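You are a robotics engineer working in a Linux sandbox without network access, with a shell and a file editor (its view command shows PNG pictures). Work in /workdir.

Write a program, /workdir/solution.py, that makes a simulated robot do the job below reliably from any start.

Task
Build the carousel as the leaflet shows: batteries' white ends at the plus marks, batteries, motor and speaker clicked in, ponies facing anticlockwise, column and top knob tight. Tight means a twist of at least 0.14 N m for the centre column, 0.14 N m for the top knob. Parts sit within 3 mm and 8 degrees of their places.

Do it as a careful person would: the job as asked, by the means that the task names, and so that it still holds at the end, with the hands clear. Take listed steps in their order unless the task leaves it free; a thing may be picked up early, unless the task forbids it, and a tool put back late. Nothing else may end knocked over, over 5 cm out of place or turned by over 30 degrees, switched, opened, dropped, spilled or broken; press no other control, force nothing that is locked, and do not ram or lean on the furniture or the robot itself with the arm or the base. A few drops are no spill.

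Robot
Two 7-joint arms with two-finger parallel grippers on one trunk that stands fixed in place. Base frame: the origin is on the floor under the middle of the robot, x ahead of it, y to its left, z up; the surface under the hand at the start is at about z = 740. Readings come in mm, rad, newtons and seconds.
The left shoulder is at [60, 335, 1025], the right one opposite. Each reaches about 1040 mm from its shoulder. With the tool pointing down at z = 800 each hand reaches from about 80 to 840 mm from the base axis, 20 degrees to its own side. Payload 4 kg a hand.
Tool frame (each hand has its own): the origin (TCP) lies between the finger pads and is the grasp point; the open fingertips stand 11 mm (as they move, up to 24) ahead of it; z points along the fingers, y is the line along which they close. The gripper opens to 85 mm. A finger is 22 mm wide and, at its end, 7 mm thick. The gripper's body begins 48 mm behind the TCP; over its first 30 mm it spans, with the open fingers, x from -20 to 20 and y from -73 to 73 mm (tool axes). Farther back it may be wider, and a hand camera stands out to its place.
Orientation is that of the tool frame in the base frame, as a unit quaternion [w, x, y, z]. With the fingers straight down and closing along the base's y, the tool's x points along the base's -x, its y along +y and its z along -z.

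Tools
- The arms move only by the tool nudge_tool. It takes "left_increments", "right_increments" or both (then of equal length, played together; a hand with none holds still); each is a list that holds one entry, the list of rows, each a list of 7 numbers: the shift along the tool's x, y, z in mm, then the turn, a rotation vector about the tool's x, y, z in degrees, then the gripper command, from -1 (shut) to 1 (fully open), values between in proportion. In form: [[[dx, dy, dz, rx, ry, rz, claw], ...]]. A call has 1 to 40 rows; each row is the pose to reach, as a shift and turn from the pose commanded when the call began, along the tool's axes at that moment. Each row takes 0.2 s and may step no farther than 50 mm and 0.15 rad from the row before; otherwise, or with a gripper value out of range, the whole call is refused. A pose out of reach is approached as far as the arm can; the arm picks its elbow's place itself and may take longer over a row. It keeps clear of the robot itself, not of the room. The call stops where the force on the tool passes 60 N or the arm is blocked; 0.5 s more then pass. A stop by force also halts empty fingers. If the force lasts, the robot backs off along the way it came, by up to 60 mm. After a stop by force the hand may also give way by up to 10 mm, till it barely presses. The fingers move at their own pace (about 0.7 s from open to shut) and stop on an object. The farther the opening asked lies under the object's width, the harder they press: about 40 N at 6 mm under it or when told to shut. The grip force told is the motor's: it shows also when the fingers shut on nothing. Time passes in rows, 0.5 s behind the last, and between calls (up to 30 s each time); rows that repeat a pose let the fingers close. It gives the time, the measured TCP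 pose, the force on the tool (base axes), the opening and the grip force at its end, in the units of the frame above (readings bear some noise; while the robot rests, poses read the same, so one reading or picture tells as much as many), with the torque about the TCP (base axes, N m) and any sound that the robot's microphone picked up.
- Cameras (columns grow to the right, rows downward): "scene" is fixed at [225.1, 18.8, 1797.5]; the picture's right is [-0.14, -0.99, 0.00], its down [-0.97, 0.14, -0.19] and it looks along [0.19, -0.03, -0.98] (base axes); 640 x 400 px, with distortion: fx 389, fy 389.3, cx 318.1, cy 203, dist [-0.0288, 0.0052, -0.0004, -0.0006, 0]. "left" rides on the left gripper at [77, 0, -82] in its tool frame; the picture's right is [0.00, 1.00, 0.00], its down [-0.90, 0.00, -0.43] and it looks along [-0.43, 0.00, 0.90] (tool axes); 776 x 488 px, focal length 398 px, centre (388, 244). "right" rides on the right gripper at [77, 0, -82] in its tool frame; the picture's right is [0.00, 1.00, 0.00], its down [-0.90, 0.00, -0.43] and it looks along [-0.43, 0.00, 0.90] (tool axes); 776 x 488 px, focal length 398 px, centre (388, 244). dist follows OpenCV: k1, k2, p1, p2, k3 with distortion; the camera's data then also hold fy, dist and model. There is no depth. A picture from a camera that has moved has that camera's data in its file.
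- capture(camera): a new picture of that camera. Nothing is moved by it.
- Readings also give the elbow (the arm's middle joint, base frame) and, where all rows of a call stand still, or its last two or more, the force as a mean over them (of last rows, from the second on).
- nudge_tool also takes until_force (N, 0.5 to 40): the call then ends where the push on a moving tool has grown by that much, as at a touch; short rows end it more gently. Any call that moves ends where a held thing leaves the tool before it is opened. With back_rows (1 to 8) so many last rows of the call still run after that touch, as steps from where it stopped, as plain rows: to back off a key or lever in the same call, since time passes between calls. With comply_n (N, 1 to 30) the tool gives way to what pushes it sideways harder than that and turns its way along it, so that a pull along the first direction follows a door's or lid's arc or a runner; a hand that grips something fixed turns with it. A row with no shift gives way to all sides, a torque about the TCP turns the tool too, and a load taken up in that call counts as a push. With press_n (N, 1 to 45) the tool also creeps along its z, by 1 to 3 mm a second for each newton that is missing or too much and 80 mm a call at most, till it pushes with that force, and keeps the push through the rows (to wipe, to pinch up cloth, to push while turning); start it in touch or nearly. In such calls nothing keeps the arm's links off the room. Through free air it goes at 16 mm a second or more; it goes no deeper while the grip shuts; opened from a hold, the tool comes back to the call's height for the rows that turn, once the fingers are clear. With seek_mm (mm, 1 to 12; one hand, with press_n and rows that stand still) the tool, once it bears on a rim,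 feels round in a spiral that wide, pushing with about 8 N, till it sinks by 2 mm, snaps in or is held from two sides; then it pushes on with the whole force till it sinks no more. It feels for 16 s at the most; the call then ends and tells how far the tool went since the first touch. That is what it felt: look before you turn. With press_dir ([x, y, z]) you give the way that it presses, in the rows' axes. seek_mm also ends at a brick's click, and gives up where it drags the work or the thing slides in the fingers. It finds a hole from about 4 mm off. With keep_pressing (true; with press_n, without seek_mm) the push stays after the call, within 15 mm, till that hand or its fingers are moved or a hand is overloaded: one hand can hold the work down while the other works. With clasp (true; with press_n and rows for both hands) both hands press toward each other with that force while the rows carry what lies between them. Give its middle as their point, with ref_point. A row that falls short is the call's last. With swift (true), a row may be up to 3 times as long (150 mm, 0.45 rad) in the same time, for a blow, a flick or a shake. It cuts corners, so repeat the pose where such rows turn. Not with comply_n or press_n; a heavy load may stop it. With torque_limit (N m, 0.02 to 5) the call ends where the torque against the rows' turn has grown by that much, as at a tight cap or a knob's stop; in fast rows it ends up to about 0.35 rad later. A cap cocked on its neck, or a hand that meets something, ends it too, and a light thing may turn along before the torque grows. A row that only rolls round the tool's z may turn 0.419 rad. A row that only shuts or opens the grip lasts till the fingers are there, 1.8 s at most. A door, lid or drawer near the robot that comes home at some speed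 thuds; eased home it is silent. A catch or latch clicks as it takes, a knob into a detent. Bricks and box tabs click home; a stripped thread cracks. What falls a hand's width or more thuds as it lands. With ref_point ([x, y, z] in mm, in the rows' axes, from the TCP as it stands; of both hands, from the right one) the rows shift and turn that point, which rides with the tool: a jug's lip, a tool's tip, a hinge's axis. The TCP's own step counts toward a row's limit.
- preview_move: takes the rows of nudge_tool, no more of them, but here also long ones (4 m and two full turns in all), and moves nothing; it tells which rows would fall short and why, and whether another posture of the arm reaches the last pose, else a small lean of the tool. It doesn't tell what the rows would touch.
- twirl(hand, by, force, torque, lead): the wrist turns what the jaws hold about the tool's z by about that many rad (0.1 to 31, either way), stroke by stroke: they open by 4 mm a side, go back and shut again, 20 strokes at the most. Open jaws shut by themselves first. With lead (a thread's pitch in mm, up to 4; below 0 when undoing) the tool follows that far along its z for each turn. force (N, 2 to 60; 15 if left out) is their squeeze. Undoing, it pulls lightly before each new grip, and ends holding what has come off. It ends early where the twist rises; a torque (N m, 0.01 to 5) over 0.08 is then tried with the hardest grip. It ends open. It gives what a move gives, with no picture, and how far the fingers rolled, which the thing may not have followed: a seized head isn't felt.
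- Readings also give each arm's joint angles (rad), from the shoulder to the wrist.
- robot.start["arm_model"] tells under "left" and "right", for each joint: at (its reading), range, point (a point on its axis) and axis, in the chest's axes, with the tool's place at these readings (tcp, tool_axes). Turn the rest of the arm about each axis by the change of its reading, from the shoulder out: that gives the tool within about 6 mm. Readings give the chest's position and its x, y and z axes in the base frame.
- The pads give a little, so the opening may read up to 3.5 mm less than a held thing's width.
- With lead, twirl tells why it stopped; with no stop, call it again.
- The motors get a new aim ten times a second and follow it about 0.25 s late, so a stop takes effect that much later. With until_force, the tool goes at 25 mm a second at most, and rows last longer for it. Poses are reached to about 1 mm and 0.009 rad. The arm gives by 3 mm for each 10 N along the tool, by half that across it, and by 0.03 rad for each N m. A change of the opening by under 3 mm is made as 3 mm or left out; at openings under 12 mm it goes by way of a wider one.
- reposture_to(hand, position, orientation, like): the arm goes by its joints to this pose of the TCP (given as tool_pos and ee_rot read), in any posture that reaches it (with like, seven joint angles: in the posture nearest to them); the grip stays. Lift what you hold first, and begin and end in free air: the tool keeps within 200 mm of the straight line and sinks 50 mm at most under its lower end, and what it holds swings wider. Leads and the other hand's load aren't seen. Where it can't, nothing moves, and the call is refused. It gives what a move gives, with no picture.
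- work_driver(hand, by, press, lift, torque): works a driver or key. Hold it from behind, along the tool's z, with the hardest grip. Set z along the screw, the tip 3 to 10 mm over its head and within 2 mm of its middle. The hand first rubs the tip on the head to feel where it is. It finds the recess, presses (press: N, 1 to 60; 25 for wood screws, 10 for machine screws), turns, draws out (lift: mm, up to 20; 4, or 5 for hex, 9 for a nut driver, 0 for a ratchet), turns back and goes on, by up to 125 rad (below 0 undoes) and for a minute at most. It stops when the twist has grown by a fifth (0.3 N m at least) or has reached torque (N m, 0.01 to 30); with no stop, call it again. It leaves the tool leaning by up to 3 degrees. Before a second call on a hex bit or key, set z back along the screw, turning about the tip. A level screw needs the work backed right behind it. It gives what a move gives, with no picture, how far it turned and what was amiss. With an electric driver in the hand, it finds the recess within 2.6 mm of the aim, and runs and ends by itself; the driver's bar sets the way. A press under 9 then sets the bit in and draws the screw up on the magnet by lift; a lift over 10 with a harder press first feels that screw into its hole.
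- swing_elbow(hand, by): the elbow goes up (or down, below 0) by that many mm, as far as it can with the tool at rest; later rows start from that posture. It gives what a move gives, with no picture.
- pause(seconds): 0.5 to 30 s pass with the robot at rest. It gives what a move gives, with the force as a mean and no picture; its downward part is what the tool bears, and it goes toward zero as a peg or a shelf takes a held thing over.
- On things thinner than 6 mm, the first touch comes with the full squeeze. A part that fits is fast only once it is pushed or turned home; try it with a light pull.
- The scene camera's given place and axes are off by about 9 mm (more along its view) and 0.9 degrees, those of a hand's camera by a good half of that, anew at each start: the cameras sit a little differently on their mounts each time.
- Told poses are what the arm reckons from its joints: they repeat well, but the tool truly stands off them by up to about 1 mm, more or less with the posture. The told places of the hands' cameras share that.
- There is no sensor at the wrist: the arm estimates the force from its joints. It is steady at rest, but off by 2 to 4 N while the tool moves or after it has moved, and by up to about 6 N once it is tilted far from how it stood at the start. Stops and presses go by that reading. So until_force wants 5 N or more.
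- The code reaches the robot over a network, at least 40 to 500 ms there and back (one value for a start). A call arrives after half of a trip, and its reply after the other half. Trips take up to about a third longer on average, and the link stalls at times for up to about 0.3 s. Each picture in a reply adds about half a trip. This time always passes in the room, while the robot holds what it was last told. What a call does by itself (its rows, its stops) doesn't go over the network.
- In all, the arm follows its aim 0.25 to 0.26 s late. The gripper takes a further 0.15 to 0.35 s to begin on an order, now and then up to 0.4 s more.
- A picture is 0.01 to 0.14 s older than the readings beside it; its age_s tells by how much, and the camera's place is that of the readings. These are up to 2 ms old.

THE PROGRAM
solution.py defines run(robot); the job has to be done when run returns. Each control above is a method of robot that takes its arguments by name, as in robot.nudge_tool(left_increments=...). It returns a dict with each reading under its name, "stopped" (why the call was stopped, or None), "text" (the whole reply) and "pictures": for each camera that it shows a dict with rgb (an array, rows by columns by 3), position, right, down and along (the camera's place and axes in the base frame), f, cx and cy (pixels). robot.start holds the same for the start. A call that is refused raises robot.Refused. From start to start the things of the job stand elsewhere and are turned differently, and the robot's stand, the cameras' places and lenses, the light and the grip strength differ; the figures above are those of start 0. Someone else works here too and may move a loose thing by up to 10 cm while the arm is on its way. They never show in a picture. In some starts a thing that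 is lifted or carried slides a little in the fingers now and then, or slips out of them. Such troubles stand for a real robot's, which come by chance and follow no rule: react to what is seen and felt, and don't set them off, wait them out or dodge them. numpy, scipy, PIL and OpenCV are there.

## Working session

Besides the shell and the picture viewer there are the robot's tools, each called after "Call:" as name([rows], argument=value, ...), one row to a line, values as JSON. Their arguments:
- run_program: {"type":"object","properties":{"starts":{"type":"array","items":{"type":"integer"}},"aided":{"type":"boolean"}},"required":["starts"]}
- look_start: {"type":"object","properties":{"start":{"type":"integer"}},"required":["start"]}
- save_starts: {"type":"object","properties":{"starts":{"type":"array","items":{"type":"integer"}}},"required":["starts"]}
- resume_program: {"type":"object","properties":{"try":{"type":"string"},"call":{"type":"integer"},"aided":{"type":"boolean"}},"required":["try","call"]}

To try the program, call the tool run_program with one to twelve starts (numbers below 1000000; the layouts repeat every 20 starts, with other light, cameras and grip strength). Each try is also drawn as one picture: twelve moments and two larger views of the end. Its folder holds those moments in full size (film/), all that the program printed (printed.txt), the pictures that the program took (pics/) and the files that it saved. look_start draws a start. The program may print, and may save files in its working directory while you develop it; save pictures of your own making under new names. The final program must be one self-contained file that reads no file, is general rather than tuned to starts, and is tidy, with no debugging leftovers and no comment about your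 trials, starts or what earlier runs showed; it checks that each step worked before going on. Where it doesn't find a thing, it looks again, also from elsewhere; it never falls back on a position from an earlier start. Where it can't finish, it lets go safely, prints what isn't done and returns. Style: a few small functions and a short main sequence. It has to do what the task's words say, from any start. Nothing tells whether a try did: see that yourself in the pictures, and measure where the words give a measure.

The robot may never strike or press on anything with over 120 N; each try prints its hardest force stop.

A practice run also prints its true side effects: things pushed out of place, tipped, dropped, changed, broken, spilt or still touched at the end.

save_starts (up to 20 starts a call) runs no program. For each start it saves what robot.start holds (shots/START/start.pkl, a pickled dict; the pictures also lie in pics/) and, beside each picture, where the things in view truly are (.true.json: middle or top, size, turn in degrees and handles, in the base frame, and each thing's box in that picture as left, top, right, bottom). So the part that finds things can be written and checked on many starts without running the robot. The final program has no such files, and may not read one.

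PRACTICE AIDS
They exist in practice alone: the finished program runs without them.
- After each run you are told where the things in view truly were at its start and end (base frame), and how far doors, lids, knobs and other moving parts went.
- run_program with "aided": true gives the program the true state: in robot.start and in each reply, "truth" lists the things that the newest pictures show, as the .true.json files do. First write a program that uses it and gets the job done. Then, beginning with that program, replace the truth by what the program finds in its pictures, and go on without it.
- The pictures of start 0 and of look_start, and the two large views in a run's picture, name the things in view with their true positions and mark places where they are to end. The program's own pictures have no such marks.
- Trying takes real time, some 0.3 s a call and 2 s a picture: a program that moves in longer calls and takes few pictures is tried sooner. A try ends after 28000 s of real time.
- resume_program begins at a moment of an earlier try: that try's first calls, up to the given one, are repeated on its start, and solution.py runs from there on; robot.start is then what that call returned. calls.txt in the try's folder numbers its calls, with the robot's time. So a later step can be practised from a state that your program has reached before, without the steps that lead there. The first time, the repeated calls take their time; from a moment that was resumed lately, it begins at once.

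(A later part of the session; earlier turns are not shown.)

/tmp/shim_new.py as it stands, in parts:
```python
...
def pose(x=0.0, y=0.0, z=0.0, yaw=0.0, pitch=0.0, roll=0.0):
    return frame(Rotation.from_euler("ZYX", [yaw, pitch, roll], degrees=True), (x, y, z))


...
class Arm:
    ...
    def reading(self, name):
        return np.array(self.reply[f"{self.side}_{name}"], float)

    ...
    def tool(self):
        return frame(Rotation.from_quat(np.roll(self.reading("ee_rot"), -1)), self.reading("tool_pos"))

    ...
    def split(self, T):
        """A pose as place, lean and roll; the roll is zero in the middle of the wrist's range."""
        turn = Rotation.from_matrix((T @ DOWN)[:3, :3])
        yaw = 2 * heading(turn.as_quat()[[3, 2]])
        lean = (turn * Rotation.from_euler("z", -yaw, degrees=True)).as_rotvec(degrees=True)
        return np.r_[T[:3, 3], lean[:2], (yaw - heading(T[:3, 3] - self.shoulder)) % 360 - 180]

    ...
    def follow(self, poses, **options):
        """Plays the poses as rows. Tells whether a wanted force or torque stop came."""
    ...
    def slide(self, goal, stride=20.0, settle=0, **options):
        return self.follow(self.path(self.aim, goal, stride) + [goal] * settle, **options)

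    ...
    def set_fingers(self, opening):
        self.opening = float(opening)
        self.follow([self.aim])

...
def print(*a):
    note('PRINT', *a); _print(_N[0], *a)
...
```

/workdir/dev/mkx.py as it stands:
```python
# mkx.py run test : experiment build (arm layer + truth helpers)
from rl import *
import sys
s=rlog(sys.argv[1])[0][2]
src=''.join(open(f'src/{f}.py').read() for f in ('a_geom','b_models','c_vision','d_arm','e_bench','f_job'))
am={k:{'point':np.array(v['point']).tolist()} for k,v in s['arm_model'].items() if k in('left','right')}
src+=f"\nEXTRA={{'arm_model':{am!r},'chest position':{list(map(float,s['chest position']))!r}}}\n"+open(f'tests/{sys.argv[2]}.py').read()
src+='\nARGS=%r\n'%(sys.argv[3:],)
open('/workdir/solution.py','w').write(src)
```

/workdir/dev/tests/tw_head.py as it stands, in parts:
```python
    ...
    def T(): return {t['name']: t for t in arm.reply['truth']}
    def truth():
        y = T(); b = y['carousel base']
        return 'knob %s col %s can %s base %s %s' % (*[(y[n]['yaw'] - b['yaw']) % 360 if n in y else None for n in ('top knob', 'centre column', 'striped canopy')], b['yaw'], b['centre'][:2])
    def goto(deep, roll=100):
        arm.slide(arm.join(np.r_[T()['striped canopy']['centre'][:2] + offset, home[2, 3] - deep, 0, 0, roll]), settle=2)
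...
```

```bash
cd /workdir && cut -c1-200 runs/055_start216/printed.txt
```

```text
z at start 921.5
[586.6  92.2 927. ] {'name': 'top knob', 'centre': [588.0, 97.0, 915.0], 'size': [22.0, 22.0, 30.0], 'yaw': 152.0, 'tilt': 0, 'foot_top_z': [900.0, 930.0]}
knob 286.0 col None can 57.0 base -134.0 [588.0, 97.0]
== -11.5 6 20
       shut z 937.9 w 17.8 F [-3.  -2.4 -0.5] M 0.1
       turned z 936.6 w 18.1 F [-3.1 -4.6  5.2] M 0.03
twist -0.06 -0.01 knob 287.0 col None can 57.0 base -130.0 [588.0, 98.0]
       turned z 936.9 w 17.8 F [-3.2  1.4  4.8] M 0.12
twist -0.06 -0.07 knob 286.0 col None can 57.0 base -129.0 [587.0, 97.0]
       turned z 938.7 w 18.1 F [-3.4 -0.7  5.2] M 0.19
twist 0.09 -0.17 knob 286.0 col None can 57.0 base -128.0 [588.0, 97.0]
       turned z 938.5 w 17.8 F [-2.1 -0.4  2.2] M 0.09
twist 0.02 -0.03 knob 286.0 col None can 57.0 base -128.0 [588.0, 97.0]
== -11.5 10 20
       shut z 939.7 w 17.8 F [-2.2  4.1 -1.7] M 0.16
       turned z 937.6 w 17.8 F [1.2 1.  9. ] M 0.13
twist -0.02 0.01 knob 286.0 col None can 57.0 base -125.0 [587.0, 97.0]
       turned z 936.0 w 17.8 F [0.2 0.9 7.9] M 0.06
twist 0.09 -0.06 knob 288.0 col None can 57.0 base -121.0 [586.0, 98.0]
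       turned z 936.4 w 17.0 F [-1.3 -2.2  7.8] M 0.2
twist -0.02 -0.23 knob 297.0 col None can 58.0 base -115.0 [584.0, 97.0]
       turned z 937.3 w 18.1 F [-5.5 -6.3 10.6] M 0.21
twist 0.18 -0.05 knob 296.0 col None can 57.0 base -112.0 [584.0, 98.0]
== -11.5 15 20
       shut z 938.6 w 17.8 F [ 2.2  1.4 -2.3] M 0.07
       turned z 935.6 w 18.1 F [-4.4 -1.6 14.2] M 0.22
twist 0.19 -0.02 knob 294.0 col None can 57.0 base -107.0 [584.0, 98.0]
       turned z 935.6 w 17.8 F [-4.  -6.7 15.8] M 0.19
twist 0.08 -0.02 knob 296.0 col None can 57.0 base -107.0 [584.0, 98.0]
       turned z 935.7 w 17.8 F [-4.8 -3.1 15. ] M 0.11
twist 0.06 -0.08 knob 303.0 col None can 57.0 base -103.0 [584.0, 98.0]
       turned z 935.6 w 17.0 F [-5.2 -4.1 16.3] M 0.23
twist 0.23 -0.05 knob 314.0 col None can 57.0 base -101.0 [584.0, 98.0]
== -11.5 15 -10
       shut z 938.1 w 17.8 F [-0.9 -1.6 -0.8] M 0.09
       turned z 937.9 w 17.8 F [-5.3 -2.9 15.7] M -0.09
twist -0.04 0.10 knob 315.0 col None can 57.0 base -101.0 [584.0, 99.0]
       turned z 938.2 w 17.8 F [-7.1 -3.4 16.9] M 0.01
twist -0.04 0.07 knob 315.0 col None can 57.0 base -101.0 [584.0, 99.0]
       turned z 938.8 w 17.0 F [-4.3 -0.5 15.3] M 0.19
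twist 0.12 0.02 knob 315.0 col None can 57.0 base -101.0 [584.0, 99.0]
       turned z 938.7 w 17.0 F [-3.8 -1.6 18.3] M 0.03
twist 0.00 0.05 knob 315.0 col None can 57.0 base -101.0 [585.0, 98.0]
       turned z 938.1 w 17.0 F [-4.5 -3.3 16.7] M 0.01
twist -0.10 0.04 knob 316.0 col None can 57.0 base -101.0 [585.0, 99.0]
       turned z 938.9 w 17.0 F [-2.1 -2.1 17. ] M 0.03
twist -0.01 0.08 knob 317.0 col None can 58.0 base -102.0 [584.0, 98.0]
       turned z 938.5 w 17.0 F [-5.6 -3.2 16.1] M 0.03
twist -0.09 0.08 knob 317.0 col None can 58.0 base -102.0 [585.0, 98.0]
       turned z 938.4 w 17.0 F [-3.7 -0.7 16.2] M 0.01
twist 0.07 0.03 knob 316.0 col None can 57.0 base -101.0 [585.0, 98.0]
== -11.5 10 10
       shut z 938.7 w 17.0 F [-0.5  1.8 -0.3] M -0.09
       turned z 938.6 w 17.0 F [-2.7 -1.7  9.4] M 0.05
twist -0.01 -0.05 knob 316.0 col None can 57.0 base -101.0 [585.0, 98.0]
       turned z 938.5 w 17.0 F [-0.3  0.7 10.6] M 0.17
twist 0.09 0.02 knob 316.0 col None can 57.0 base -101.0 [584.0, 98.0]
       turned z 938.6 w 17.0 F [-2.7 -2.5 11.6] M 0.19
twist 0.25 -0.05 knob 316.0 col None can 57.0 base -101.0 [584.0, 98.0]
       turned z 938.5 w 17.0 F [-3.1 -3.  11.3] M -0.06
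twist 0.05 -0.05 knob 316.0 col None can 57.0 base -101.0 [584.0, 98.0]
       turned z 938.3 w 17.0 F [-3.6 -2.6 10.2] M 0.09
twist 0.11 -0.08 knob 316.0 col None can 57.0 base -101.0 [585.0, 99.0]
       turned z 939.1 w 17.0 F [-0.9 -0.6 10.7] M 0.18
twist 0.12 0.02 knob 315.0 col None can 57.0 base -101.0 [584.0, 99.0]
       turned z 938.3 w 17.0 F [-4.5 -3.9 10.5] M 0.05
twist 0.02 -0.06 knob 316.0 col None can 57.0 base -101.0 [584.0, 99.0]
       turned z 938.1 w 17.0 F [-3.9 -2.8 11.7] M 0.08
twist -0.03 -0.06 knob 316.0 col None can 57.0 base -101.0 [584.0, 99.0]
       turned z 939.2 w 17.0 F [-2.  -1.8 11.9] M 0.11
twist 0.05 -0.06 knob 316.0 col None can 57.0 base -101.0 [584.0, 99.0]
       turned z 938.4 w 17.0 F [-2.6 -0.5 11. ] M 0.14
twist 0.13 0.01 knob 315.0 col None can 57.0 base -100.0 [584.0, 98.0]
```

```bash
cd /workdir/dev && cp tests/tw_head.py tests/twist6.py && cat >> tests/twist6.py <<'EOF'
    print(truth())
    def st(tag): print('      ', tag, 'z %.1f w %.1f' % (arm.tool[2, 3], arm.width), 'F', arm.reading('contact_force'), 'M', arm.reading('moment')[2], end=' ')
    for deep, press, n, sweep in ((-10, 8, 4, 25), (-10, 14, 5, 25), (-10, 20, 4, 25), (-10, 20, 8, -10), (-10, 14, 10, 10)):
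        print('==', deep, press, sweep)
        for k in range(n):
            goto(deep); arm.set_fingers(0); s = pose(z=-press) @ arm.aim
            arm.follow([s] + [s @ pose(yaw=a) for a in np.linspace(0, sweep, 2 + int(abs(sweep) / 8.3))], torque_limit=0.7); m = arm.reading('moment')[2]
            st('')
            arm.slide(pose(z=arm.tool[2, 3] - arm.aim[2, 3]) @ arm.aim); m1 = arm.reading('moment')[2]
            arm.set_fingers(27)
            print('twist %.2f %.2f' % (m - arm.reading('moment')[2], m1 - arm.reading('moment')[2]), truth())
EOF
python mkx.py 048_start105 twist6 && echo ok
```

```text
ok
```

Call:
resume_program(try="050_start216", call=425, aided=true)

```text
start 216: the program ran to its end; ended at 1178 s after 163 calls; force stops 0; side effects: none; picture: runs/056_start216/film.png
truly, at the start (base frame, mm): carousel base middle [588.0, 94.0, 768.0], turned -105.0 degrees; crown gear middle [381.0, -200.0, 748.0], turned 165.0 degrees; turntable middle [627.0, 325.0, 748.0], turned -34.0 degrees; pony middle [331.0, 269.0, 787.0], turned -87.0 degrees; pony middle [335.0, 203.0, 787.0], turned -87.0 degrees; pony middle [338.0, 137.0, 787.0], turned -87.0 degrees; pony middle [381.0, 271.0, 787.0], turned -87.0 degrees; pony middle [385.0, 205.0, 787.0], turned -87.0 degrees; pony middle [388.0, 139.0, 787.0], turned -87.0 degrees; striped canopy middle [600.0, -154.0, 760.0], turned -76.0 degrees; collar middle [468.0, -150.0, 744.0], turned 171.0 degrees; battery middle [501.0, -376.0, 747.0], turned 150.0 degrees; battery middle [391.0, -278.0, 747.0], turned 90.0 degrees; carousel motor middle [407.0, -32.0, 747.0], turned 101.0 degrees; speaker middle [443.0, 110.0, 746.0], turned 165.0 degrees; centre column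 middle [665.0, -296.0, 801.0], turned -95.0 degrees
truly, at the end (base frame, mm): carousel base middle [587.0, 98.0, 768.0], turned -136.0 degrees; turntable middle [587.0, 98.0, 778.0], turned -77.0 degrees; striped canopy middle [586.0, 98.0, 872.0], turned -82.0 degrees; collar middle [587.0, 98.0, 896.0], turned 164.0 degrees; top knob middle [587.0, 98.0, 915.0], turned 144.0 degrees; pony stand middle [359.0, 204.0, 747.0], turned -87.0 degrees; cell rest middle [407.0, -95.0, 745.0], turned -90.0 degrees; leaflet middle [852.0, -68.0, 873.0], turned -92.0 degrees; green plug middle [527.0, 630.0, 747.0], turned -90.0 degrees
280.0 col None can 54.0 base -135.0 [588.0, 98.0]
        z 935.3 w 18.1 F [-6.5 -6.2 21.8] M 0.12 twist 0.24 -0.03 knob 280.0 col None can 54.0 base -136.0 [587.0, 98.0]
        z 935.5 w 18.1 F [-3.6 -3.4 20.3] M 0.15 twist 0.12 -0.07 knob 279.0 col None can 53.0 base -136.0 [587.0, 98.0]
== -10 20 -10
        z 935.6 w 17.8 F [-4.5 -3.  19.3] M 0.0 twist -0.03 0.03 knob 279.0 col None can 53.0 base -136.0 [587.0, 98.0]
        z 935.5 w 17.8 F [-4.1 -2.3 21.6] M -0.04 twist -0.09 -0.01 knob 280.0 col None can 53.0 base -136.0 [587.0, 98.0]
        z 935.4 w 17.8 F [-6.5 -3.9 20. ] M -0.08 twist -0.04 0.03 knob 280.0 col None can 54.0 base -136.0 [587.0, 98.0]
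        z 935.5 w 17.8 F [-3.5 -1.6 18.2] M 0.0 twist -0.12 -0.01 knob 281.0 col None can 54.0 base -136.0 [587.0, 98.0]
        z 935.4 w 18.1 F [-5.9  0.1 19.9] M -0.12 twist -0.29 -0.20 knob 281.0 col None can 54.0 base -136.0 [587.0, 98.0]
        z 935.4 w 18.1 F [-4.7 -1.  21.2] M -0.15 twist -0.18 -0.05 knob 282.0 col None can 55.0 base -136.0 [587.0, 98.0]
        z 935.6 w 18.1 F [-5.   0.9 19.9] M -0.11 twist -0.23 -0.03 knob 283.0 col None can 55.0 base -136.0 [587.0, 98.0]
        z 935.5 w 18.1 F [-5.3  0.3 20.6] M -0.06 twist -0.17 -0.07 knob 282.0 col None can 55.0 base -135.0 [587.0, 98.0]
== -10 14 10
        z 935.7 w 17.8 F [-4.8 -2.3 13.2] M 0.16 twist 0.17 0.02 knob 283.0 col None can 55.0 base -136.0 [587.0, 98.0]
        z 935.6 w 17.0 F [-4.4 -2.5 12.7] M 0.13 twist 0.16 0.07 knob 283.0 col None can 55.0 base -136.0 [587.0, 98.0]
        z 935.6 w 17.0 F [-1.9 -2.5 14.8] M 0.2 twist 0.04 -0.02 knob 282.0 col None can 55.0 base -136.0 [587.0, 98.0]
        z 935.6 w 17.0 F [-2.4 -1.5 14.7] M 0.2 twist 0.20 -0.02 knob 282.0 col None can 55.0 base -136.0 [587.0, 98.0]
        z 935.4 w 17.0 F [-2.1  1.3 14.7] M 0.24 twist 0.29 0.10 knob 282.0 col None can 55.0 base -136.0 [587.0, 98.0]
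        z 935.8 w 17.0 F [-3.2 -2.9 14.5] M 0.15 twist 0.03 -0.06 knob 281.0 col None can 54.0 base -136.0 [587.0, 98.0]
        z 935.6 w 17.0 F [-2.2 -3.3 14.5] M 0.18 twist 0.17 0.06 knob 281.0 col None can 54.0 base -136.0 [587.0, 98.0]
        z 935.6 w 17.0 F [-3.  -2.  15.1] M 0.16 twist 0.11 -0.01 knob 281.0 col None can 54.0 base -136.0 [587.0, 98.0]
        z 935.6 w 17.0 F [-4.5 -3.2 12.7] M 0.27 twist 0.31 0.24 knob 281.0 col None can 54.0 base -136.0 [587.0, 98.0]
        z 935.4 w 17.0 F [-1.1 -1.6 13.4] M 0.19 twist 0.04 -0.06 knob 280.0 col None can 54.0 base -136.0 [587.0, 98.0]
```

```bash
cd /workdir && cut -c1-200 runs/056_start216/printed.txt | head -20
```

```text
z at start 921.5
[586.6  92.2 927. ] {'name': 'top knob', 'centre': [588.0, 97.0, 915.0], 'size': [22.0, 22.0, 30.0], 'yaw': 152.0, 'tilt': 0, 'foot_top_z': [900.0, 930.0]}
knob 286.0 col None can 57.0 base -134.0 [588.0, 97.0]
== -10 8 25
        z 935.6 w 17.8 F [-2.6 -0.8  6.5] M 0.15 twist 0.07 0.05 knob 286.0 col None can 56.0 base -134.0 [588.0, 97.0]
        z 935.7 w 17.8 F [-3.1 -0.3  8.3] M 0.25 twist 0.10 0.04 knob 285.0 col None can 56.0 base -134.0 [588.0, 97.0]
        z 935.8 w 17.8 F [-2.3 -1.   8.4] M 0.09 twist 0.06 0.02 knob 285.0 col None can 56.0 base -134.0 [588.0, 97.0]
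        z 935.8 w 17.8 F [-3.7 -1.8  6.2] M -0.04 twist -0.07 -0.06 knob 285.0 col None can 56.0 base -135.0 [588.0, 97.0]
== -10 14 25
        z 935.5 w 17.8 F [-4.6 -4.4 12.7] M 0.01 twist 0.02 -0.08 knob 285.0 col None can 56.0 base -135.0 [588.0, 97.0]
        z 935.5 w 18.1 F [-2.1 -4.1 13.6] M 0.26 twist 0.16 0.03 knob 284.0 col None can 56.0 base -135.0 [588.0, 98.0]
        z 935.4 w 18.1 F [-3.4 -3.3 14.2] M 0.32 twist 0.08 -0.03 knob 283.0 col None can 55.0 base -135.0 [588.0, 98.0]
        z 935.6 w 18.1 F [-2.5 -1.9 13.6] M 0.25 twist 0.12 -0.03 knob 282.0 col None can 55.0 base -135.0 [588.0, 98.0]
        z 935.5 w 18.1 F [-3.2 -2.4 13.1] M 0.01 twist 0.09 -0.03 knob 282.0 col None can 54.0 base -135.0 [588.0, 98.0]
== -10 20 25
        z 935.4 w 18.1 F [-4.  -4.  17.7] M 0.31 twist 0.18 -0.03 knob 281.0 col None can 54.0 base -135.0 [587.0, 98.0]
        z 935.5 w 18.1 F [-3.4 -3.5 21.7] M 0.23 twist 0.20 0.02 knob 280.0 col None can 54.0 base -135.0 [588.0, 98.0]
        z 935.3 w 18.1 F [-6.5 -6.2 21.8] M 0.12 twist 0.24 -0.03 knob 280.0 col None can 54.0 base -136.0 [587.0, 98.0]
        z 935.5 w 18.1 F [-3.6 -3.4 20.3] M 0.15 twist 0.12 -0.07 knob 279.0 col None can 53.0 base -136.0 [587.0, 98.0]
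== -10 20 -10
```

```bash
cd /workdir/dev && cp tests/tw_head.py tests/twist6.py && cat >> tests/twist6.py <<'EOF'
    print(truth())
    def st(tag): print('      ', tag, 'z %.1f w %.1f' % (arm.tool[2, 3], arm.width), 'F', arm.reading('contact_force'), 'M', arm.reading('moment')[2], end=' ')
    for deep, press, n, sweep, per in ((-10, 14, 3, 92, 23), (9, 10, 6, 45, 8.3), (9, 10, 8, -15, 8.3), (9, 10, 12, 15, 8.3)):
        print('==', deep, press, sweep, per)
        for k in range(n):
            goto(deep); arm.set_fingers(0); s = pose(z=-press) @ arm.aim
            arm.follow([s, s] + [s @ pose(yaw=a) for a in np.linspace(0, sweep, 1 + int(np.ceil(abs(sweep) / per)))[1:]], torque_limit=0.9); m = arm.reading('moment')[2]
            st(''); snd = [l for l in arm.reply['text'].split('\n') if 'sound' in l or 'crack' in l or 'stopped' in l]
            arm.slide(pose(z=arm.tool[2, 3] - arm.aim[2, 3]) @ arm.aim); m1 = arm.reading('moment')[2]
            arm.set_fingers(29)
            print('twist %.2f %.2f' % (m - arm.reading('moment')[2], m1 - arm.reading('moment')[2]), truth(), T().get('collar', {}).get('yaw'), snd)
EOF
python mkx.py 048_start105 twist6 && echo ok
```

```text
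ok
```

Call:
resume_program(try="050_start216", call=425, aided=true)

```text
start 216: the program ran to its end; ended at 1176 s after 153 calls; force stops 0; side effects: none; picture: runs/057_start216/film.png
truly, at the start (base frame, mm): carousel base middle [588.0, 94.0, 768.0], turned -105.0 degrees; crown gear middle [381.0, -200.0, 748.0], turned 165.0 degrees; turntable middle [627.0, 325.0, 748.0], turned -34.0 degrees; pony middle [331.0, 269.0, 787.0], turned -87.0 degrees; pony middle [335.0, 203.0, 787.0], turned -87.0 degrees; pony middle [338.0, 137.0, 787.0], turned -87.0 degrees; pony middle [381.0, 271.0, 787.0], turned -87.0 degrees; pony middle [385.0, 205.0, 787.0], turned -87.0 degrees; pony middle [388.0, 139.0, 787.0], turned -87.0 degrees; striped canopy middle [600.0, -154.0, 760.0], turned -76.0 degrees; collar middle [468.0, -150.0, 744.0], turned 171.0 degrees; battery middle [501.0, -376.0, 747.0], turned 150.0 degrees; battery middle [391.0, -278.0, 747.0], turned 90.0 degrees; carousel motor middle [407.0, -32.0, 747.0], turned 101.0 degrees; speaker middle [443.0, 110.0, 746.0], turned 165.0 degrees; centre column middle [665.0, -296.0, 801.0], turned -95.0 degrees
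truly, at the end (base frame, mm): carousel base middle [583.0, 112.0, 768.0], turned -147.0 degrees; turntable middle [582.0, 112.0, 778.0], turned -87.0 degrees; striped canopy middle [582.0, 112.0, 872.0], turned -97.0 degrees; collar middle [583.0, 112.0, 896.0], turned 149.0 degrees; top knob middle [583.0, 112.0, 915.0], turned 119.0 degrees; pony stand middle [359.0, 204.0, 747.0], turned -87.0 degrees; cell rest middle [407.0, -95.0, 745.0], turned -90.0 degrees; green plug middle [527.0, 630.0, 747.0], turned -90.0 degrees; leaflet middle [852.0, -68.0, 873.0], turned -92.0 degrees

        z 915.7 w 21.5 F [-1.6 -0.8  8.9] M 0.0 twist -0.13 -0.04 knob 264.0 col None can 50.0 base -145.0 [584.0, 114.0] 151.0 []
        z 915.3 w 21.5 F [-5.2 -2.9  9.4] M -0.08 twist -0.20 -0.11 knob 266.0 col None can 51.0 base -145.0 [585.0, 114.0] 152.0 []
        z 916.2 w 21.5 F [-5.5 -1.9 10. ] M 0.07 twist -0.07 -0.06 knob 266.0 col None can 51.0 base -145.0 [585.0, 114.0] 152.0 []
        z 915.6 w 21.1 F [-4.9 -1.4  8. ] M 0.02 twist -0.05 0.04 knob 268.0 col None can 51.0 base -145.0 [585.0, 114.0] 153.0 []
        z 916.1 w 21.5 F [-2.8  0.   8.5] M -0.08 twist -0.07 0.01 knob 268.0 col None can 51.0 base -145.0 [585.0, 114.0] 153.0 []
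        z 915.5 w 21.5 F [-2.8 -0.7  9.2] M -0.05 twist -0.06 0.00 knob 269.0 col None can 52.0 base -145.0 [585.0, 114.0] 153.0 []
        z 916.2 w 21.5 F [-2.4  0.1  8.1] M -0.09 twist -0.13 -0.08 knob 270.0 col None can 52.0 base -145.0 [585.0, 114.0] 154.0 []
== 9 10 15 8.3
        z 915.6 w 21.5 F [-3.1  1.3  9.2] M 0.15 twist 0.09 0.02 knob 269.0 col None can 52.0 base -145.0 [585.0, 114.0] 153.0 []
        z 916.2 w 21.5 F [-6.4 -2.6  8.4] M 0.42 twist 0.16 0.07 knob 269.0 col None can 52.0 base -145.0 [585.0, 114.0] 153.0 []
        z 915.4 w 21.5 F [-2.5  0.   9.7] M 0.19 twist 0.31 0.17 knob 268.0 col None can 51.0 base -145.0 [585.0, 115.0] 153.0 []
        z 915.8 w 21.5 F [-0.4  0.6  8.3] M 0.22 twist 0.22 0.05 knob 269.0 col None can 52.0 base -146.0 [585.0, 114.0] 152.0 []
        z 915.6 w 21.5 F [-1.   1.3  9.6] M 0.22 twist 0.16 0.02 knob 268.0 col None can 51.0 base -146.0 [584.0, 113.0] 152.0 []
        z 915.7 w 21.5 F [-0.6  1.1 10. ] M 0.25 twist 0.11 0.07 knob 268.0 col None can 51.0 base -146.0 [583.0, 113.0] 152.0 []
        z 915.7 w 21.5 F [-2.9 -1.6  8.4] M 0.15 twist 0.29 0.20 knob 267.0 col None can 51.0 base -146.0 [583.0, 113.0] 151.0 []
        z 915.4 w 21.5 F [-2.2 -1.8 10. ] M 0.15 twist 0.20 0.14 knob 267.0 col None can 50.0 base -146.0 [583.0, 113.0] 151.0 []
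        z 916.1 w 21.5 F [-3.3  0.1  7.6] M 0.27 twist 0.18 0.13 knob 266.0 col None can 50.0 base -146.0 [583.0, 113.0] 150.0 []
        z 915.8 w 21.5 F [-0.5  1.2  7.7] M 0.23 twist 0.16 0.10 knob 266.0 col None can 50.0 base -146.0 [583.0, 113.0] 150.0 []
        z 915.9 w 21.5 F [-2.2  1.4  7.4] M 0.26 twist 0.14 0.03 knob 265.0 col None can 49.0 base -146.0 [583.0, 112.0] 150.0 []
        z 916.1 w 21.5 F [-0.4  1.4  9.3] M 0.08 twist 0.08 0.11 knob 266.0 col None can 50.0 base -147.0 [583.0, 112.0] 149.0 []
```

```bash
cd /workdir && cut -c1-200 runs/057_start216/printed.txt | head -22
```

```text
z at start 921.5
[586.6  92.2 927. ] {'name': 'top knob', 'centre': [588.0, 97.0, 915.0], 'size': [22.0, 22.0, 30.0], 'yaw': 152.0, 'tilt': 0, 'foot_top_z': [900.0, 930.0]}
knob 286.0 col None can 57.0 base -134.0 [588.0, 97.0]
== -10 14 92 23
        z 935.6 w 17.8 F [-1.9 -0.3 13.9] M 0.16 twist 0.05 0.02 knob 284.0 col None can 56.0 base -134.0 [588.0, 97.0] 169.0 []
        z 935.8 w 17.8 F [-1.1 -0.4 16.6] M 0.14 twist 0.03 -0.02 knob 282.0 col None can 56.0 base -134.0 [587.0, 97.0] 168.0 []
        z 935.6 w 17.8 F [-3.6 -0.5 14.5] M 0.04 twist 0.17 0.13 knob 281.0 col None can 55.0 base -134.0 [587.0, 98.0] 167.0 []
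== 9 10 45 8.3
        z 915.5 w 21.5 F [-3.5 -2.9 10.1] M 0.14 twist 0.18 0.05 knob 273.0 col None can 55.0 base -135.0 [587.0, 98.0] 166.0 []
        z 915.4 w 21.5 F [-2.1 -2.6  8.1] M 0.24 twist 0.12 -0.02 knob 269.0 col None can 54.0 base -138.0 [586.0, 102.0] 162.0 []
        z 915.5 w 21.1 F [-2.9 -3.8  8.9] M 0.23 twist 0.16 -0.01 knob 267.0 col None can 52.0 base -138.0 [585.0, 102.0] 160.0 []
        z 915.8 w 21.5 F [-3.8 -6.3 10.5] M 0.16 twist 0.08 0.07 knob 266.0 col None can 51.0 base -141.0 [584.0, 106.0] 157.0 []
        z 915.6 w 21.5 F [-4.6 -6.2 10.1] M 0.19 twist 0.18 0.08 knob 265.0 col None can 51.0 base -144.0 [583.0, 110.0] 153.0 []
        z 915.4 w 21.5 F [-6.2 -4.7 10.9] M 0.16 twist 0.13 -0.01 knob 263.0 col None can 49.0 base -146.0 [583.0, 114.0] 150.0 []
== 9 10 -15 8.3
        z 915.4 w 21.5 F [-5.6 -3.4  9.6] M -0.14 twist -0.15 -0.10 knob 265.0 col None can 51.0 base -146.0 [584.0, 114.0] 151.0 []
        z 915.7 w 21.5 F [-1.6 -0.8  8.9] M 0.0 twist -0.13 -0.04 knob 264.0 col None can 50.0 base -145.0 [584.0, 114.0] 151.0 []
        z 915.3 w 21.5 F [-5.2 -2.9  9.4] M -0.08 twist -0.20 -0.11 knob 266.0 col None can 51.0 base -145.0 [585.0, 114.0] 152.0 []
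        z 916.2 w 21.5 F [-5.5 -1.9 10. ] M 0.07 twist -0.07 -0.06 knob 266.0 col None can 51.0 base -145.0 [585.0, 114.0] 152.0 []
        z 915.6 w 21.1 F [-4.9 -1.4  8. ] M 0.02 twist -0.05 0.04 knob 268.0 col None can 51.0 base -145.0 [585.0, 114.0] 153.0 []
        z 916.1 w 21.5 F [-2.8  0.   8.5] M -0.08 twist -0.07 0.01 knob 268.0 col None can 51.0 base -145.0 [585.0, 114.0] 153.0 []
        z 915.5 w 21.5 F [-2.8 -0.7  9.2] M -0.05 twist -0.06 0.00 knob 269.0 col None can 52.0 base -145.0 [585.0, 114.0] 153.0 []
```

```bash
cd /workdir/dev && cat src/e_bench.py
```

```text
# ---------------------------------------------------------------- the bench

MAP_CORNER, MAP_CELL, MAP_SHAPE = np.array([0.0, -1000.0]), 2.0, (1000, 700)
SURVEY = [(400, 400, 0), (560, 420, 25), (640, 170, 25), (480, 140, 20), (400, 130, 0)]
WIDER_SURVEY = [(380, 560, 0), (520, 600, 20), (720, 400, 25), (560, 280, 10), (560, 0, 10), (330, 270, 0)]


@dataclass(eq=False)
class Thing:
    """A thing on the table, how often it has been missed and pushed, and the grips that have failed on it."""
    kind: Kind
    pose: np.ndarray
    built: bool = False
    handled: bool = False
    misses: int = 0
    pushes: int = 0
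    failed: list = field(default_factory=list)

    @property
    def fallen(self):
        return bool(self.kind.core) and tilt_of(self.pose) > 25

    @property
    def upper_side(self):
        """The heading, in its own frame, of the side that is on top when it has fallen. The motor only rolls."""
        return heading(self.pose[2, :2] * (self.kind is not MOTOR, 1))

    @property
    def on_nose(self):
        """A pony that has not fallen on its side. Stood up from there, it would topple again."""
        return self.kind is PONY and self.fallen and abs(self.pose[2, 0]) > abs(self.pose[2, 1])

    @property
    def corners(self):
        return apply(self.pose, np.vstack(self.kind.solids))


class Bench:
    """The two arms and what is known to be on the table."""

    def __init__(self, robot):
        self.arms = [Arm(robot, "left"), Arm(robot, "right")]
        self.things, self.views, self.home = [], {}, None

    def loose(self, kind):
        return [thing for thing in self.things if thing.kind is kind and not thing.built]

    def built(self, kind):
        for thing in self.things:
            if thing.kind is kind and thing.built:
                return thing
        raise Trouble(f"the {kind.name} was not found")

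    def lacking(self, kind):
        return kind.count > sum(thing.kind is kind and (thing.built or not thing.misses) for thing in self.things)

    def rivals(self, thing):
        return [other for other in self.things
                if other.kind is thing.kind and other is not thing and (other.built or not other.misses)]

    def free_seats(self, thing):
        seats = [self.built(step.anchor).pose @ step.seat for step in STEPS if step.kind is thing.kind]
        return [seat for seat in seats if all(apart(seat, rival.pose) > 12 for rival in self.rivals(thing))]

    def above(self, thing):
        """The parts that are built on top of this one."""
        return [other for other in self.things if thing.built and other.built and other.pose[2, 3] > thing.pose[2, 3]]

    def update(self, thing, T):
        """Notes a measured pose and tells how far it is from the one before. What is already built moves as one."""
        before, T = thing.pose, nearest_turn(thing.kind, T, thing.pose)
        for other in self.things:
            if other is thing or (other.built and thing.built):
                other.pose, other.misses = T @ inv(before) @ other.pose, 0
        return norm(to_step(inv(before) @ T))

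    def build(self, thing, T):
        """Notes a part as built. With the last of a kind, what was mistaken for that kind is forgotten."""
        thing.pose, thing.built = T, True
        if sum(other.kind is thing.kind and other.built for other in self.things) == thing.kind.count:
            self.things = [other for other in self.things if other not in self.loose(thing.kind)]

    def relief(self, margin, without=None):
        """A function that tells how high points are above the things below them, each grown by the margin."""
        heights = np.full(MAP_SHAPE, TABLE, np.float32)
        solids = [apply(thing.pose, s) for thing in self.things if thing is not without for s in thing.kind.solids]
        for solid in sorted(solids, key=lambda s: s[:, 2].max()):
            grown = (solid[:, None, :2] + ring(margin, 0, 8)[:, :2]).reshape(-1, 2)
            hull = cv2.convexHull(((grown - MAP_CORNER) / MAP_CELL).round().astype(np.int32))
            cv2.fillConvexPoly(heights, hull, float(solid[:, 2].max()))

        def gaps(points):
            cells = np.clip(((points[:, :2] - MAP_CORNER) / MAP_CELL).round(), 0, np.flip(MAP_SHAPE) - 1).astype(int)
            return points[:, 2] - heights[cells[:, 1], cells[:, 0]]

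        return gaps

    def on_leaflet(self, T, half_width=215):
        """Tells whether a pose lies on or behind the leaflet, whose pictures look like parts."""
        places = [(inv(leaflet.pose) @ T)[:2, 3] for leaflet in self.loose(LEAFLET)]
        return any(x > -3 and abs(y) < half_width for x, y in places)

    def ground(self, T):
        """The height of the table, or of the plate that lies on it, at this place."""
        for plate in self.loose(CELL_REST) + self.loose(PONY_STAND):
            corner = plate.kind.solids[0].max(axis=0)
            if (abs((inv(plate.pose) @ T)[:2, 3]) < corner[:2]).all():
                return TABLE + corner[2]
        return TABLE


def nearest_turn(kind, T, like):
    """Of the poses that look the same as T, the one that is turned most like another."""
    turn = yaw_of(inv(T) @ like)
    return T @ pose(yaw=kind.period * round(turn / kind.period) if kind.period else turn)


# ---------------------------------------------------------------- getting about

def detour(bench, arm, goal, stride):
    """A way to the goal that is bent to lead the held part over the bare table rather than over other things."""
    def cost(places):
        if places[:, 0].min() < min(350, *straight[:, 0] - 1) or (places[:, 1] * arm.sign).min() < -MAX_ACROSS:
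            return np.inf
        beyond = np.maximum(0, norm(places - arm.shoulder[:2], axis=1) - REACH + 30)
        heights = -gaps(np.insert(places, 2, TABLE, axis=1))
        return norm(np.gradient(places, axis=0), axis=1) @ (12 + beyond + heights + 40 * (heights > 0))

    gaps, t = bench.relief(arm.load.kind.radius + 14, arm.load), np.linspace(0, 1, 40)[:, None]
    straight = np.linspace(arm.aim[:2, 3], goal[:2, 3], len(t))
    pulls = np.vstack([ring(r, 0, n) for r, n in ((0, 1), (90, 8), (190, 10), (310, 12))])[:, :2]
    places = min((straight + 3 * t * (1 - t) * (u + t * (v - u)) for u, v in product(pulls, pulls)), key=cost)
    gone = np.cumsum(np.r_[0, norm(np.diff(places, axis=0), axis=1)])
    way = [arm.aim] + arm.path(arm.aim, goal, stride * (apart(arm.aim, goal) + 1) / (gone[-1] + 1))
    xs, ys = (np.interp(np.linspace(0, gone[-1], len(way)), gone, along) for along in places.T)
    return [arm.join(np.r_[x, y, arm.split(T)[2:]]) for x, y, T in zip(xs, ys, way)]


def lifted(bench, arm, way, opening):
    """The way, raised over everything on the table. A part is lifted late and lowered early, so that it stays low."""
    points = np.vstack([hand_points(arm.width), hand_points(opening)])
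    if arm.load:
        points = np.vstack([points, apply(arm.hold, np.vstack(arm.load.kind.solids))])
    gaps = bench.relief(14, arm.load)
    needs = [max(T[2, 3] + 15 - gaps(apply(T, points)).min() for T in [a] + arm.path(a, b, 10))
             for a, b in pairwise(way)]
    needs = np.maximum(needs, min(way[0][2, 3], way[-1][2, 3]))
    for k, T in enumerate(way):
        height = min(max(needs[:k + 1]), max(needs[max(0, k - 1):])) if arm.load else max(*needs, T[2, 3])
        yield arm.within_reach(pose(z=height - T[2, 3]) @ T)


def cross(bench, arm, goal, opening=None):
    """Takes the hand up, across and down to the goal."""
    stride = 20 if arm.load else 40
    way = detour(bench, arm, goal, stride - 2) if arm.load else [arm.aim] + arm.path(arm.aim, goal, stride - 2)
    way = list(lifted(bench, arm, way, opening or arm.width))
    if way[0][2, 3] > arm.aim[2, 3] + 0.5:
        arm.slide(way[0], 0.75 * stride)
    arm.opening = opening or arm.opening
    across = [T for a, b in pairwise([arm.aim] + way[1:]) for T in arm.path(a, b, stride)]
    arm.follow(across + [way[-1]] + arm.path(way[-1], goal, 0.75 * stride) + [goal])


def park(bench, arm):
    rest = arm.join(np.array([370, 560 * arm.sign, TABLE + 290, 0, 0, 0]))
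    if norm(arm.aim - rest) > 20:
        cross(bench, arm, rest)
    if arm.winding > 30:
        arm.unwind()


def travel(bench, arm, goal, opening=None):
    """Takes the hand to the goal, with the other arm out of the way. A wound-up arm is unwound first."""
    for other in bench.arms:
        if other is not arm or arm.winding > 110:
            park(bench, other)
    cross(bench, arm, goal, opening)


def view_from(bench, arm, tool, pivot=0.0):
    """A picture from this pose of the tool, which is raised over what is there and leaned into reach."""
    tool = pose(z=max(0, 20 - bench.relief(10)(apply(tool, hand_points(80))).min())) @ tool
    travel(bench, arm, arm.within_reach(tool, pivot), 80)
    return arm.look()


def views_around(bench, arm, place, heights, offset):
    """Pictures of a place from four sides."""
    return [view_from(bench, arm, arm.join(np.r_[place[:2, 3], TABLE + height, 0, 0, roll]) @ pose(offset), height)
            for roll, height in zip((-135, -45, 45, 135), heights * 2)]


# ---------------------------------------------------------------- finding things

def search(bench, kind, z, least):
    """Hits for a kind in the survey's pictures, each with a score from all pictures that show its place."""
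    views = bench.views.values()
    for view in views:
        for score, T in detect(view, kind, view.camera[:2, 3], 420, z):
            if score > 0.9 * least:
                others = [likeness(v, kind, T) for v in views if v.clear[v.cells(v.project(T[:3, 3]))]]
                yield (0.6 * score + 0.4 * np.mean(others + [score])) * on_table(view, kind, T), T


def take_stock(bench, kinds, least):
    """Looks in the survey's pictures for the things of these kinds whose places are not known."""
    def worth(kind, score, T):
        near = {thing.kind for thing in bench.things if apart(T, thing.pose) < max(kind.radius, thing.kind.radius)}
        score -= max([0] + [apart(T, thing.pose) - 450 for thing in bench.things if thing.kind is BASE]) / 600
        if kind in near or bench.on_leaflet(T):
            return 0
        return score / 2 if kind in PARTS and (near & set(PARTS) or bench.on_leaflet(T, np.inf)) else score

    for kind in filter(bench.lacking, kinds):
        hits = list(search(bench, kind, TABLE + 5 * (kind is PONY), least))
        while hits and bench.lacking(kind):
            score, T = hits.pop(np.argmax([worth(kind, *hit) for hit in hits]))
            if worth(kind, score, T) > least:
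                note('found', kind.name, worth(kind, score, T), T[:2, 3])
                bench.things.append(Thing(kind, T, built=kind is BASE))


def survey(bench, kinds):
    """Looks the table over for these kinds. If one is lacking, it looks from more places and takes fainter hits."""
    for stations in (SURVEY, WIDER_SURVEY):
        for arm in [arm for arm in bench.arms if (arm, stations[-1]) not in bench.views]:
            for x, y, lean in stations:
                tool = arm.join(np.array([x, y * arm.sign, TABLE + 285, 0, 0, 0])) @ pose(pitch=lean)
                bench.views[arm, (x, y, lean)] = view_from(bench, arm, tool)
            arm.mat = mat_colour([bench.views[arm, station] for station in SURVEY])
        take_stock(bench, kinds, 0.5)
        note('missing', [k.name for k in kinds if bench.lacking(k)])
        if not any(map(bench.lacking, kinds)):
            return
    take_stock(bench, [kind for kind in kinds if kind in PARTS], 0.22)


def calibrate(bench, arm):
    """Works out how the hand's camera truly sits, from pictures of one large part from four sides."""
    large = [bench.built(BASE), *bench.loose(TURNTABLE), *bench.loose(CANOPY)]
    target = min(large, key=lambda thing: (thing.misses, norm(thing.pose[:3, 3] - arm.shoulder)))
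    target.misses += 1
    views = views_around(bench, arm, target.pose, (160, 190), -20)
    hits = [detect(view, target.kind, target.pose[:2, 3], 60) for view in views]
    if not all(hits):
        raise Trouble(f"the {target.kind.name} is not where it was")
    seen = [hit[0][1] for hit in hits]
    start = pose(*np.mean(seen, axis=0)[:3, 3], yaw_of(seen[-1]))
    shift = np.mean([(start - T)[:3, 3] @ view.told[:3, :3] for T, view in zip(seen, views)], axis=0)
    before = arm.mount

    def model(numbers):
        arm.mount = pose(*shift) @ before @ from_step(numbers[:6])
        target.pose = start @ pose(*numbers[6:8], yaw=numbers[8])
        return [(view, moved(target.kind.edges, target.pose)) for view in views]

    _, share = solve(model, (5, 5, 5, 1, 1, 1, 20, 20, 20), 24)
    note('calib', arm.side, target.kind.name, to_step(arm.mount), share)
    if share < 0.75:
        arm.mount = before
        raise Trouble("the camera could not be calibrated")
    target.misses = 0


def guesses(bench, view, thing):
    """Rough poses for a thing, from its known place outward."""
    if thing.built:
        yield thing.pose
    z = thing.pose[2, 3] if thing.built else bench.ground(thing.pose)
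    for span in (12, 130):
        for score, T in detect(view, thing.kind, thing.pose[:2, 3], span, z):
            taken = any(apart(T, rival.pose) < 12 for rival in bench.rivals(thing))
            if score > 0.25 and not taken and not bench.on_leaflet(T):
                yield T


def sight(bench, view, thing):
    """Measures an upright thing in a close picture. Tells how far it is from where it was thought to be."""
    kind, view = thing.kind, view.behind(bench.above(thing) + [other for other in bench.rivals(thing) if other.built])
    for guess in guesses(bench, view, thing):
        starts = [guess @ pose(yaw=spin) for spin in SPINS.get(kind, [0])]
        T, share = max((refine([view], kind, start) for start in starts), key=lambda fit: fit[1])
        note('sight', kind.name, likeness(view, kind, T), share, to_step(inv(thing.pose) @ nearest_turn(kind, T, thing.pose)), view=view, kind=kind, T=T)
        if share > 0.45 and (kind.radius > 40 or share + likeness(view, kind, T) > 0.9):
            return bench.update(thing, T)
    return np.inf


def sight_all_round(bench, views, thing):
    """Measures a loose part, however it lies, in pictures from four sides. Tells how far it has moved."""
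    def worth(fit):
        T, share = fit
        colour = max(rate(views, spots, T[None])[1][0] for spots in (kind.spots, kind.core or kind.spots))
        in_sight = spot_match(views, "mat", kind.edges, T[None])[1][0]
        return 0 if bench.on_leaflet(T @ pose(z=kind.height / 2)) else share * min(1, 2.5 * in_sight) + colour / 2

    kind, rivals = thing.kind, bench.rivals(thing)
    views = [view.behind(rivals) for view in views]
    rough = [thing.pose] + bench.free_seats(thing)
    rough.extend(T for view in views for T in islice(guesses(bench, view, thing), 1))
    for topples in {False, bool(kind.core)}:
        rough.extend(detect_fallen(views, kind, topples, thing.pose[:2, 3], 150, [rival.pose for rival in rivals]))
    for _ in range(2):
        starts = varied(np.array(rough), LOOKALIKES.get(kind, [np.eye(4)]))
        fit = max((refine(views, kind, T, (5, 5, 3, 4, 4, 10), reach) for T in starts for reach in (8, 14)), key=worth)
        rough = [fit[0]]
    T = dot_side(views, fit[0]) if kind is MOTOR else fit[0]
    [note('round', kind.name, fit[1], worth(fit), T[:3, 3], tilt_of(T), view=v, kind=kind, T=T) for v in views]
    return bench.update(thing, T if tilt_of(T) > 3 else level(T)) if worth(fit) > 0.6 else np.inf


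SIDESTEPS = [(0, 0, 0), (45, 25, -10), (-35, -30, -25), (0, 0, -10)]


def view_of(bench, arm, thing, tool, sidestep):
    """A picture of a thing from above, with the hand turned as in this pose."""
    height = max(85, 1.8 * thing.kind.radius, thing.kind.height + 55)
    over = pose(*apply(thing.pose, (0, 0, height)) - tool[:3, 3]) @ tool
    return view_from(bench, arm, over @ pose(*sidestep), height / 2)


def look_all_round(bench, arm, thing):
    middle, heights = thing.pose @ pose(z=thing.kind.height / 2), (150, 210 if thing.misses else 150)
    return sight_all_round(bench, views_around(bench, arm, middle, heights, 10), thing)


def inspect(bench, arm, thing, tool):
    """Measures where a thing is, if need be from several places. Tells whether that is about where it was."""
    as_it_was = thing.built or not thing.handled and not thing.misses and tilt_of(thing.pose) < 3
    change = np.inf
    for sidestep in SIDESTEPS * int(as_it_was):
        if change == np.inf:
            change = sight(bench, view_of(bench, arm, thing, tool, sidestep), thing)
    if change == np.inf and not thing.built:
        change = look_all_round(bench, arm, thing)
    if change == np.inf:
        thing.misses += 1
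        raise Trouble(f"the {thing.kind.name} is not where it was")
    return change < 15


def find_again(bench, kind, anchor):
    """Looks for parts of this kind that were let go of, and over the whole table if they or the anchor are lost."""
    for thing in bench.loose(kind):
        if thing.handled and thing.misses < 2:
            arm = min(bench.arms, key=lambda arm: norm(thing.pose[:3, 3] - arm.shoulder))
            if look_all_round(bench, arm, thing) == np.inf:
                thing.misses += 1
            if apart(thing.pose, anchor.pose) < 150:
                sight(bench, view_of(bench, arm, anchor, arm.aim, SIDESTEPS[0]).behind([thing]), anchor)
    if anchor.misses or all(thing.misses > 1 for thing in bench.loose(kind)):
        bench.views.clear()
        survey(bench, [kind])
    if anchor.misses:
        hits = search(bench, anchor.kind, anchor.pose[2, 3], 0.4)
        bench.update(anchor, max(hits, key=lambda hit: hit[0], default=(0, anchor.pose))[1])
```

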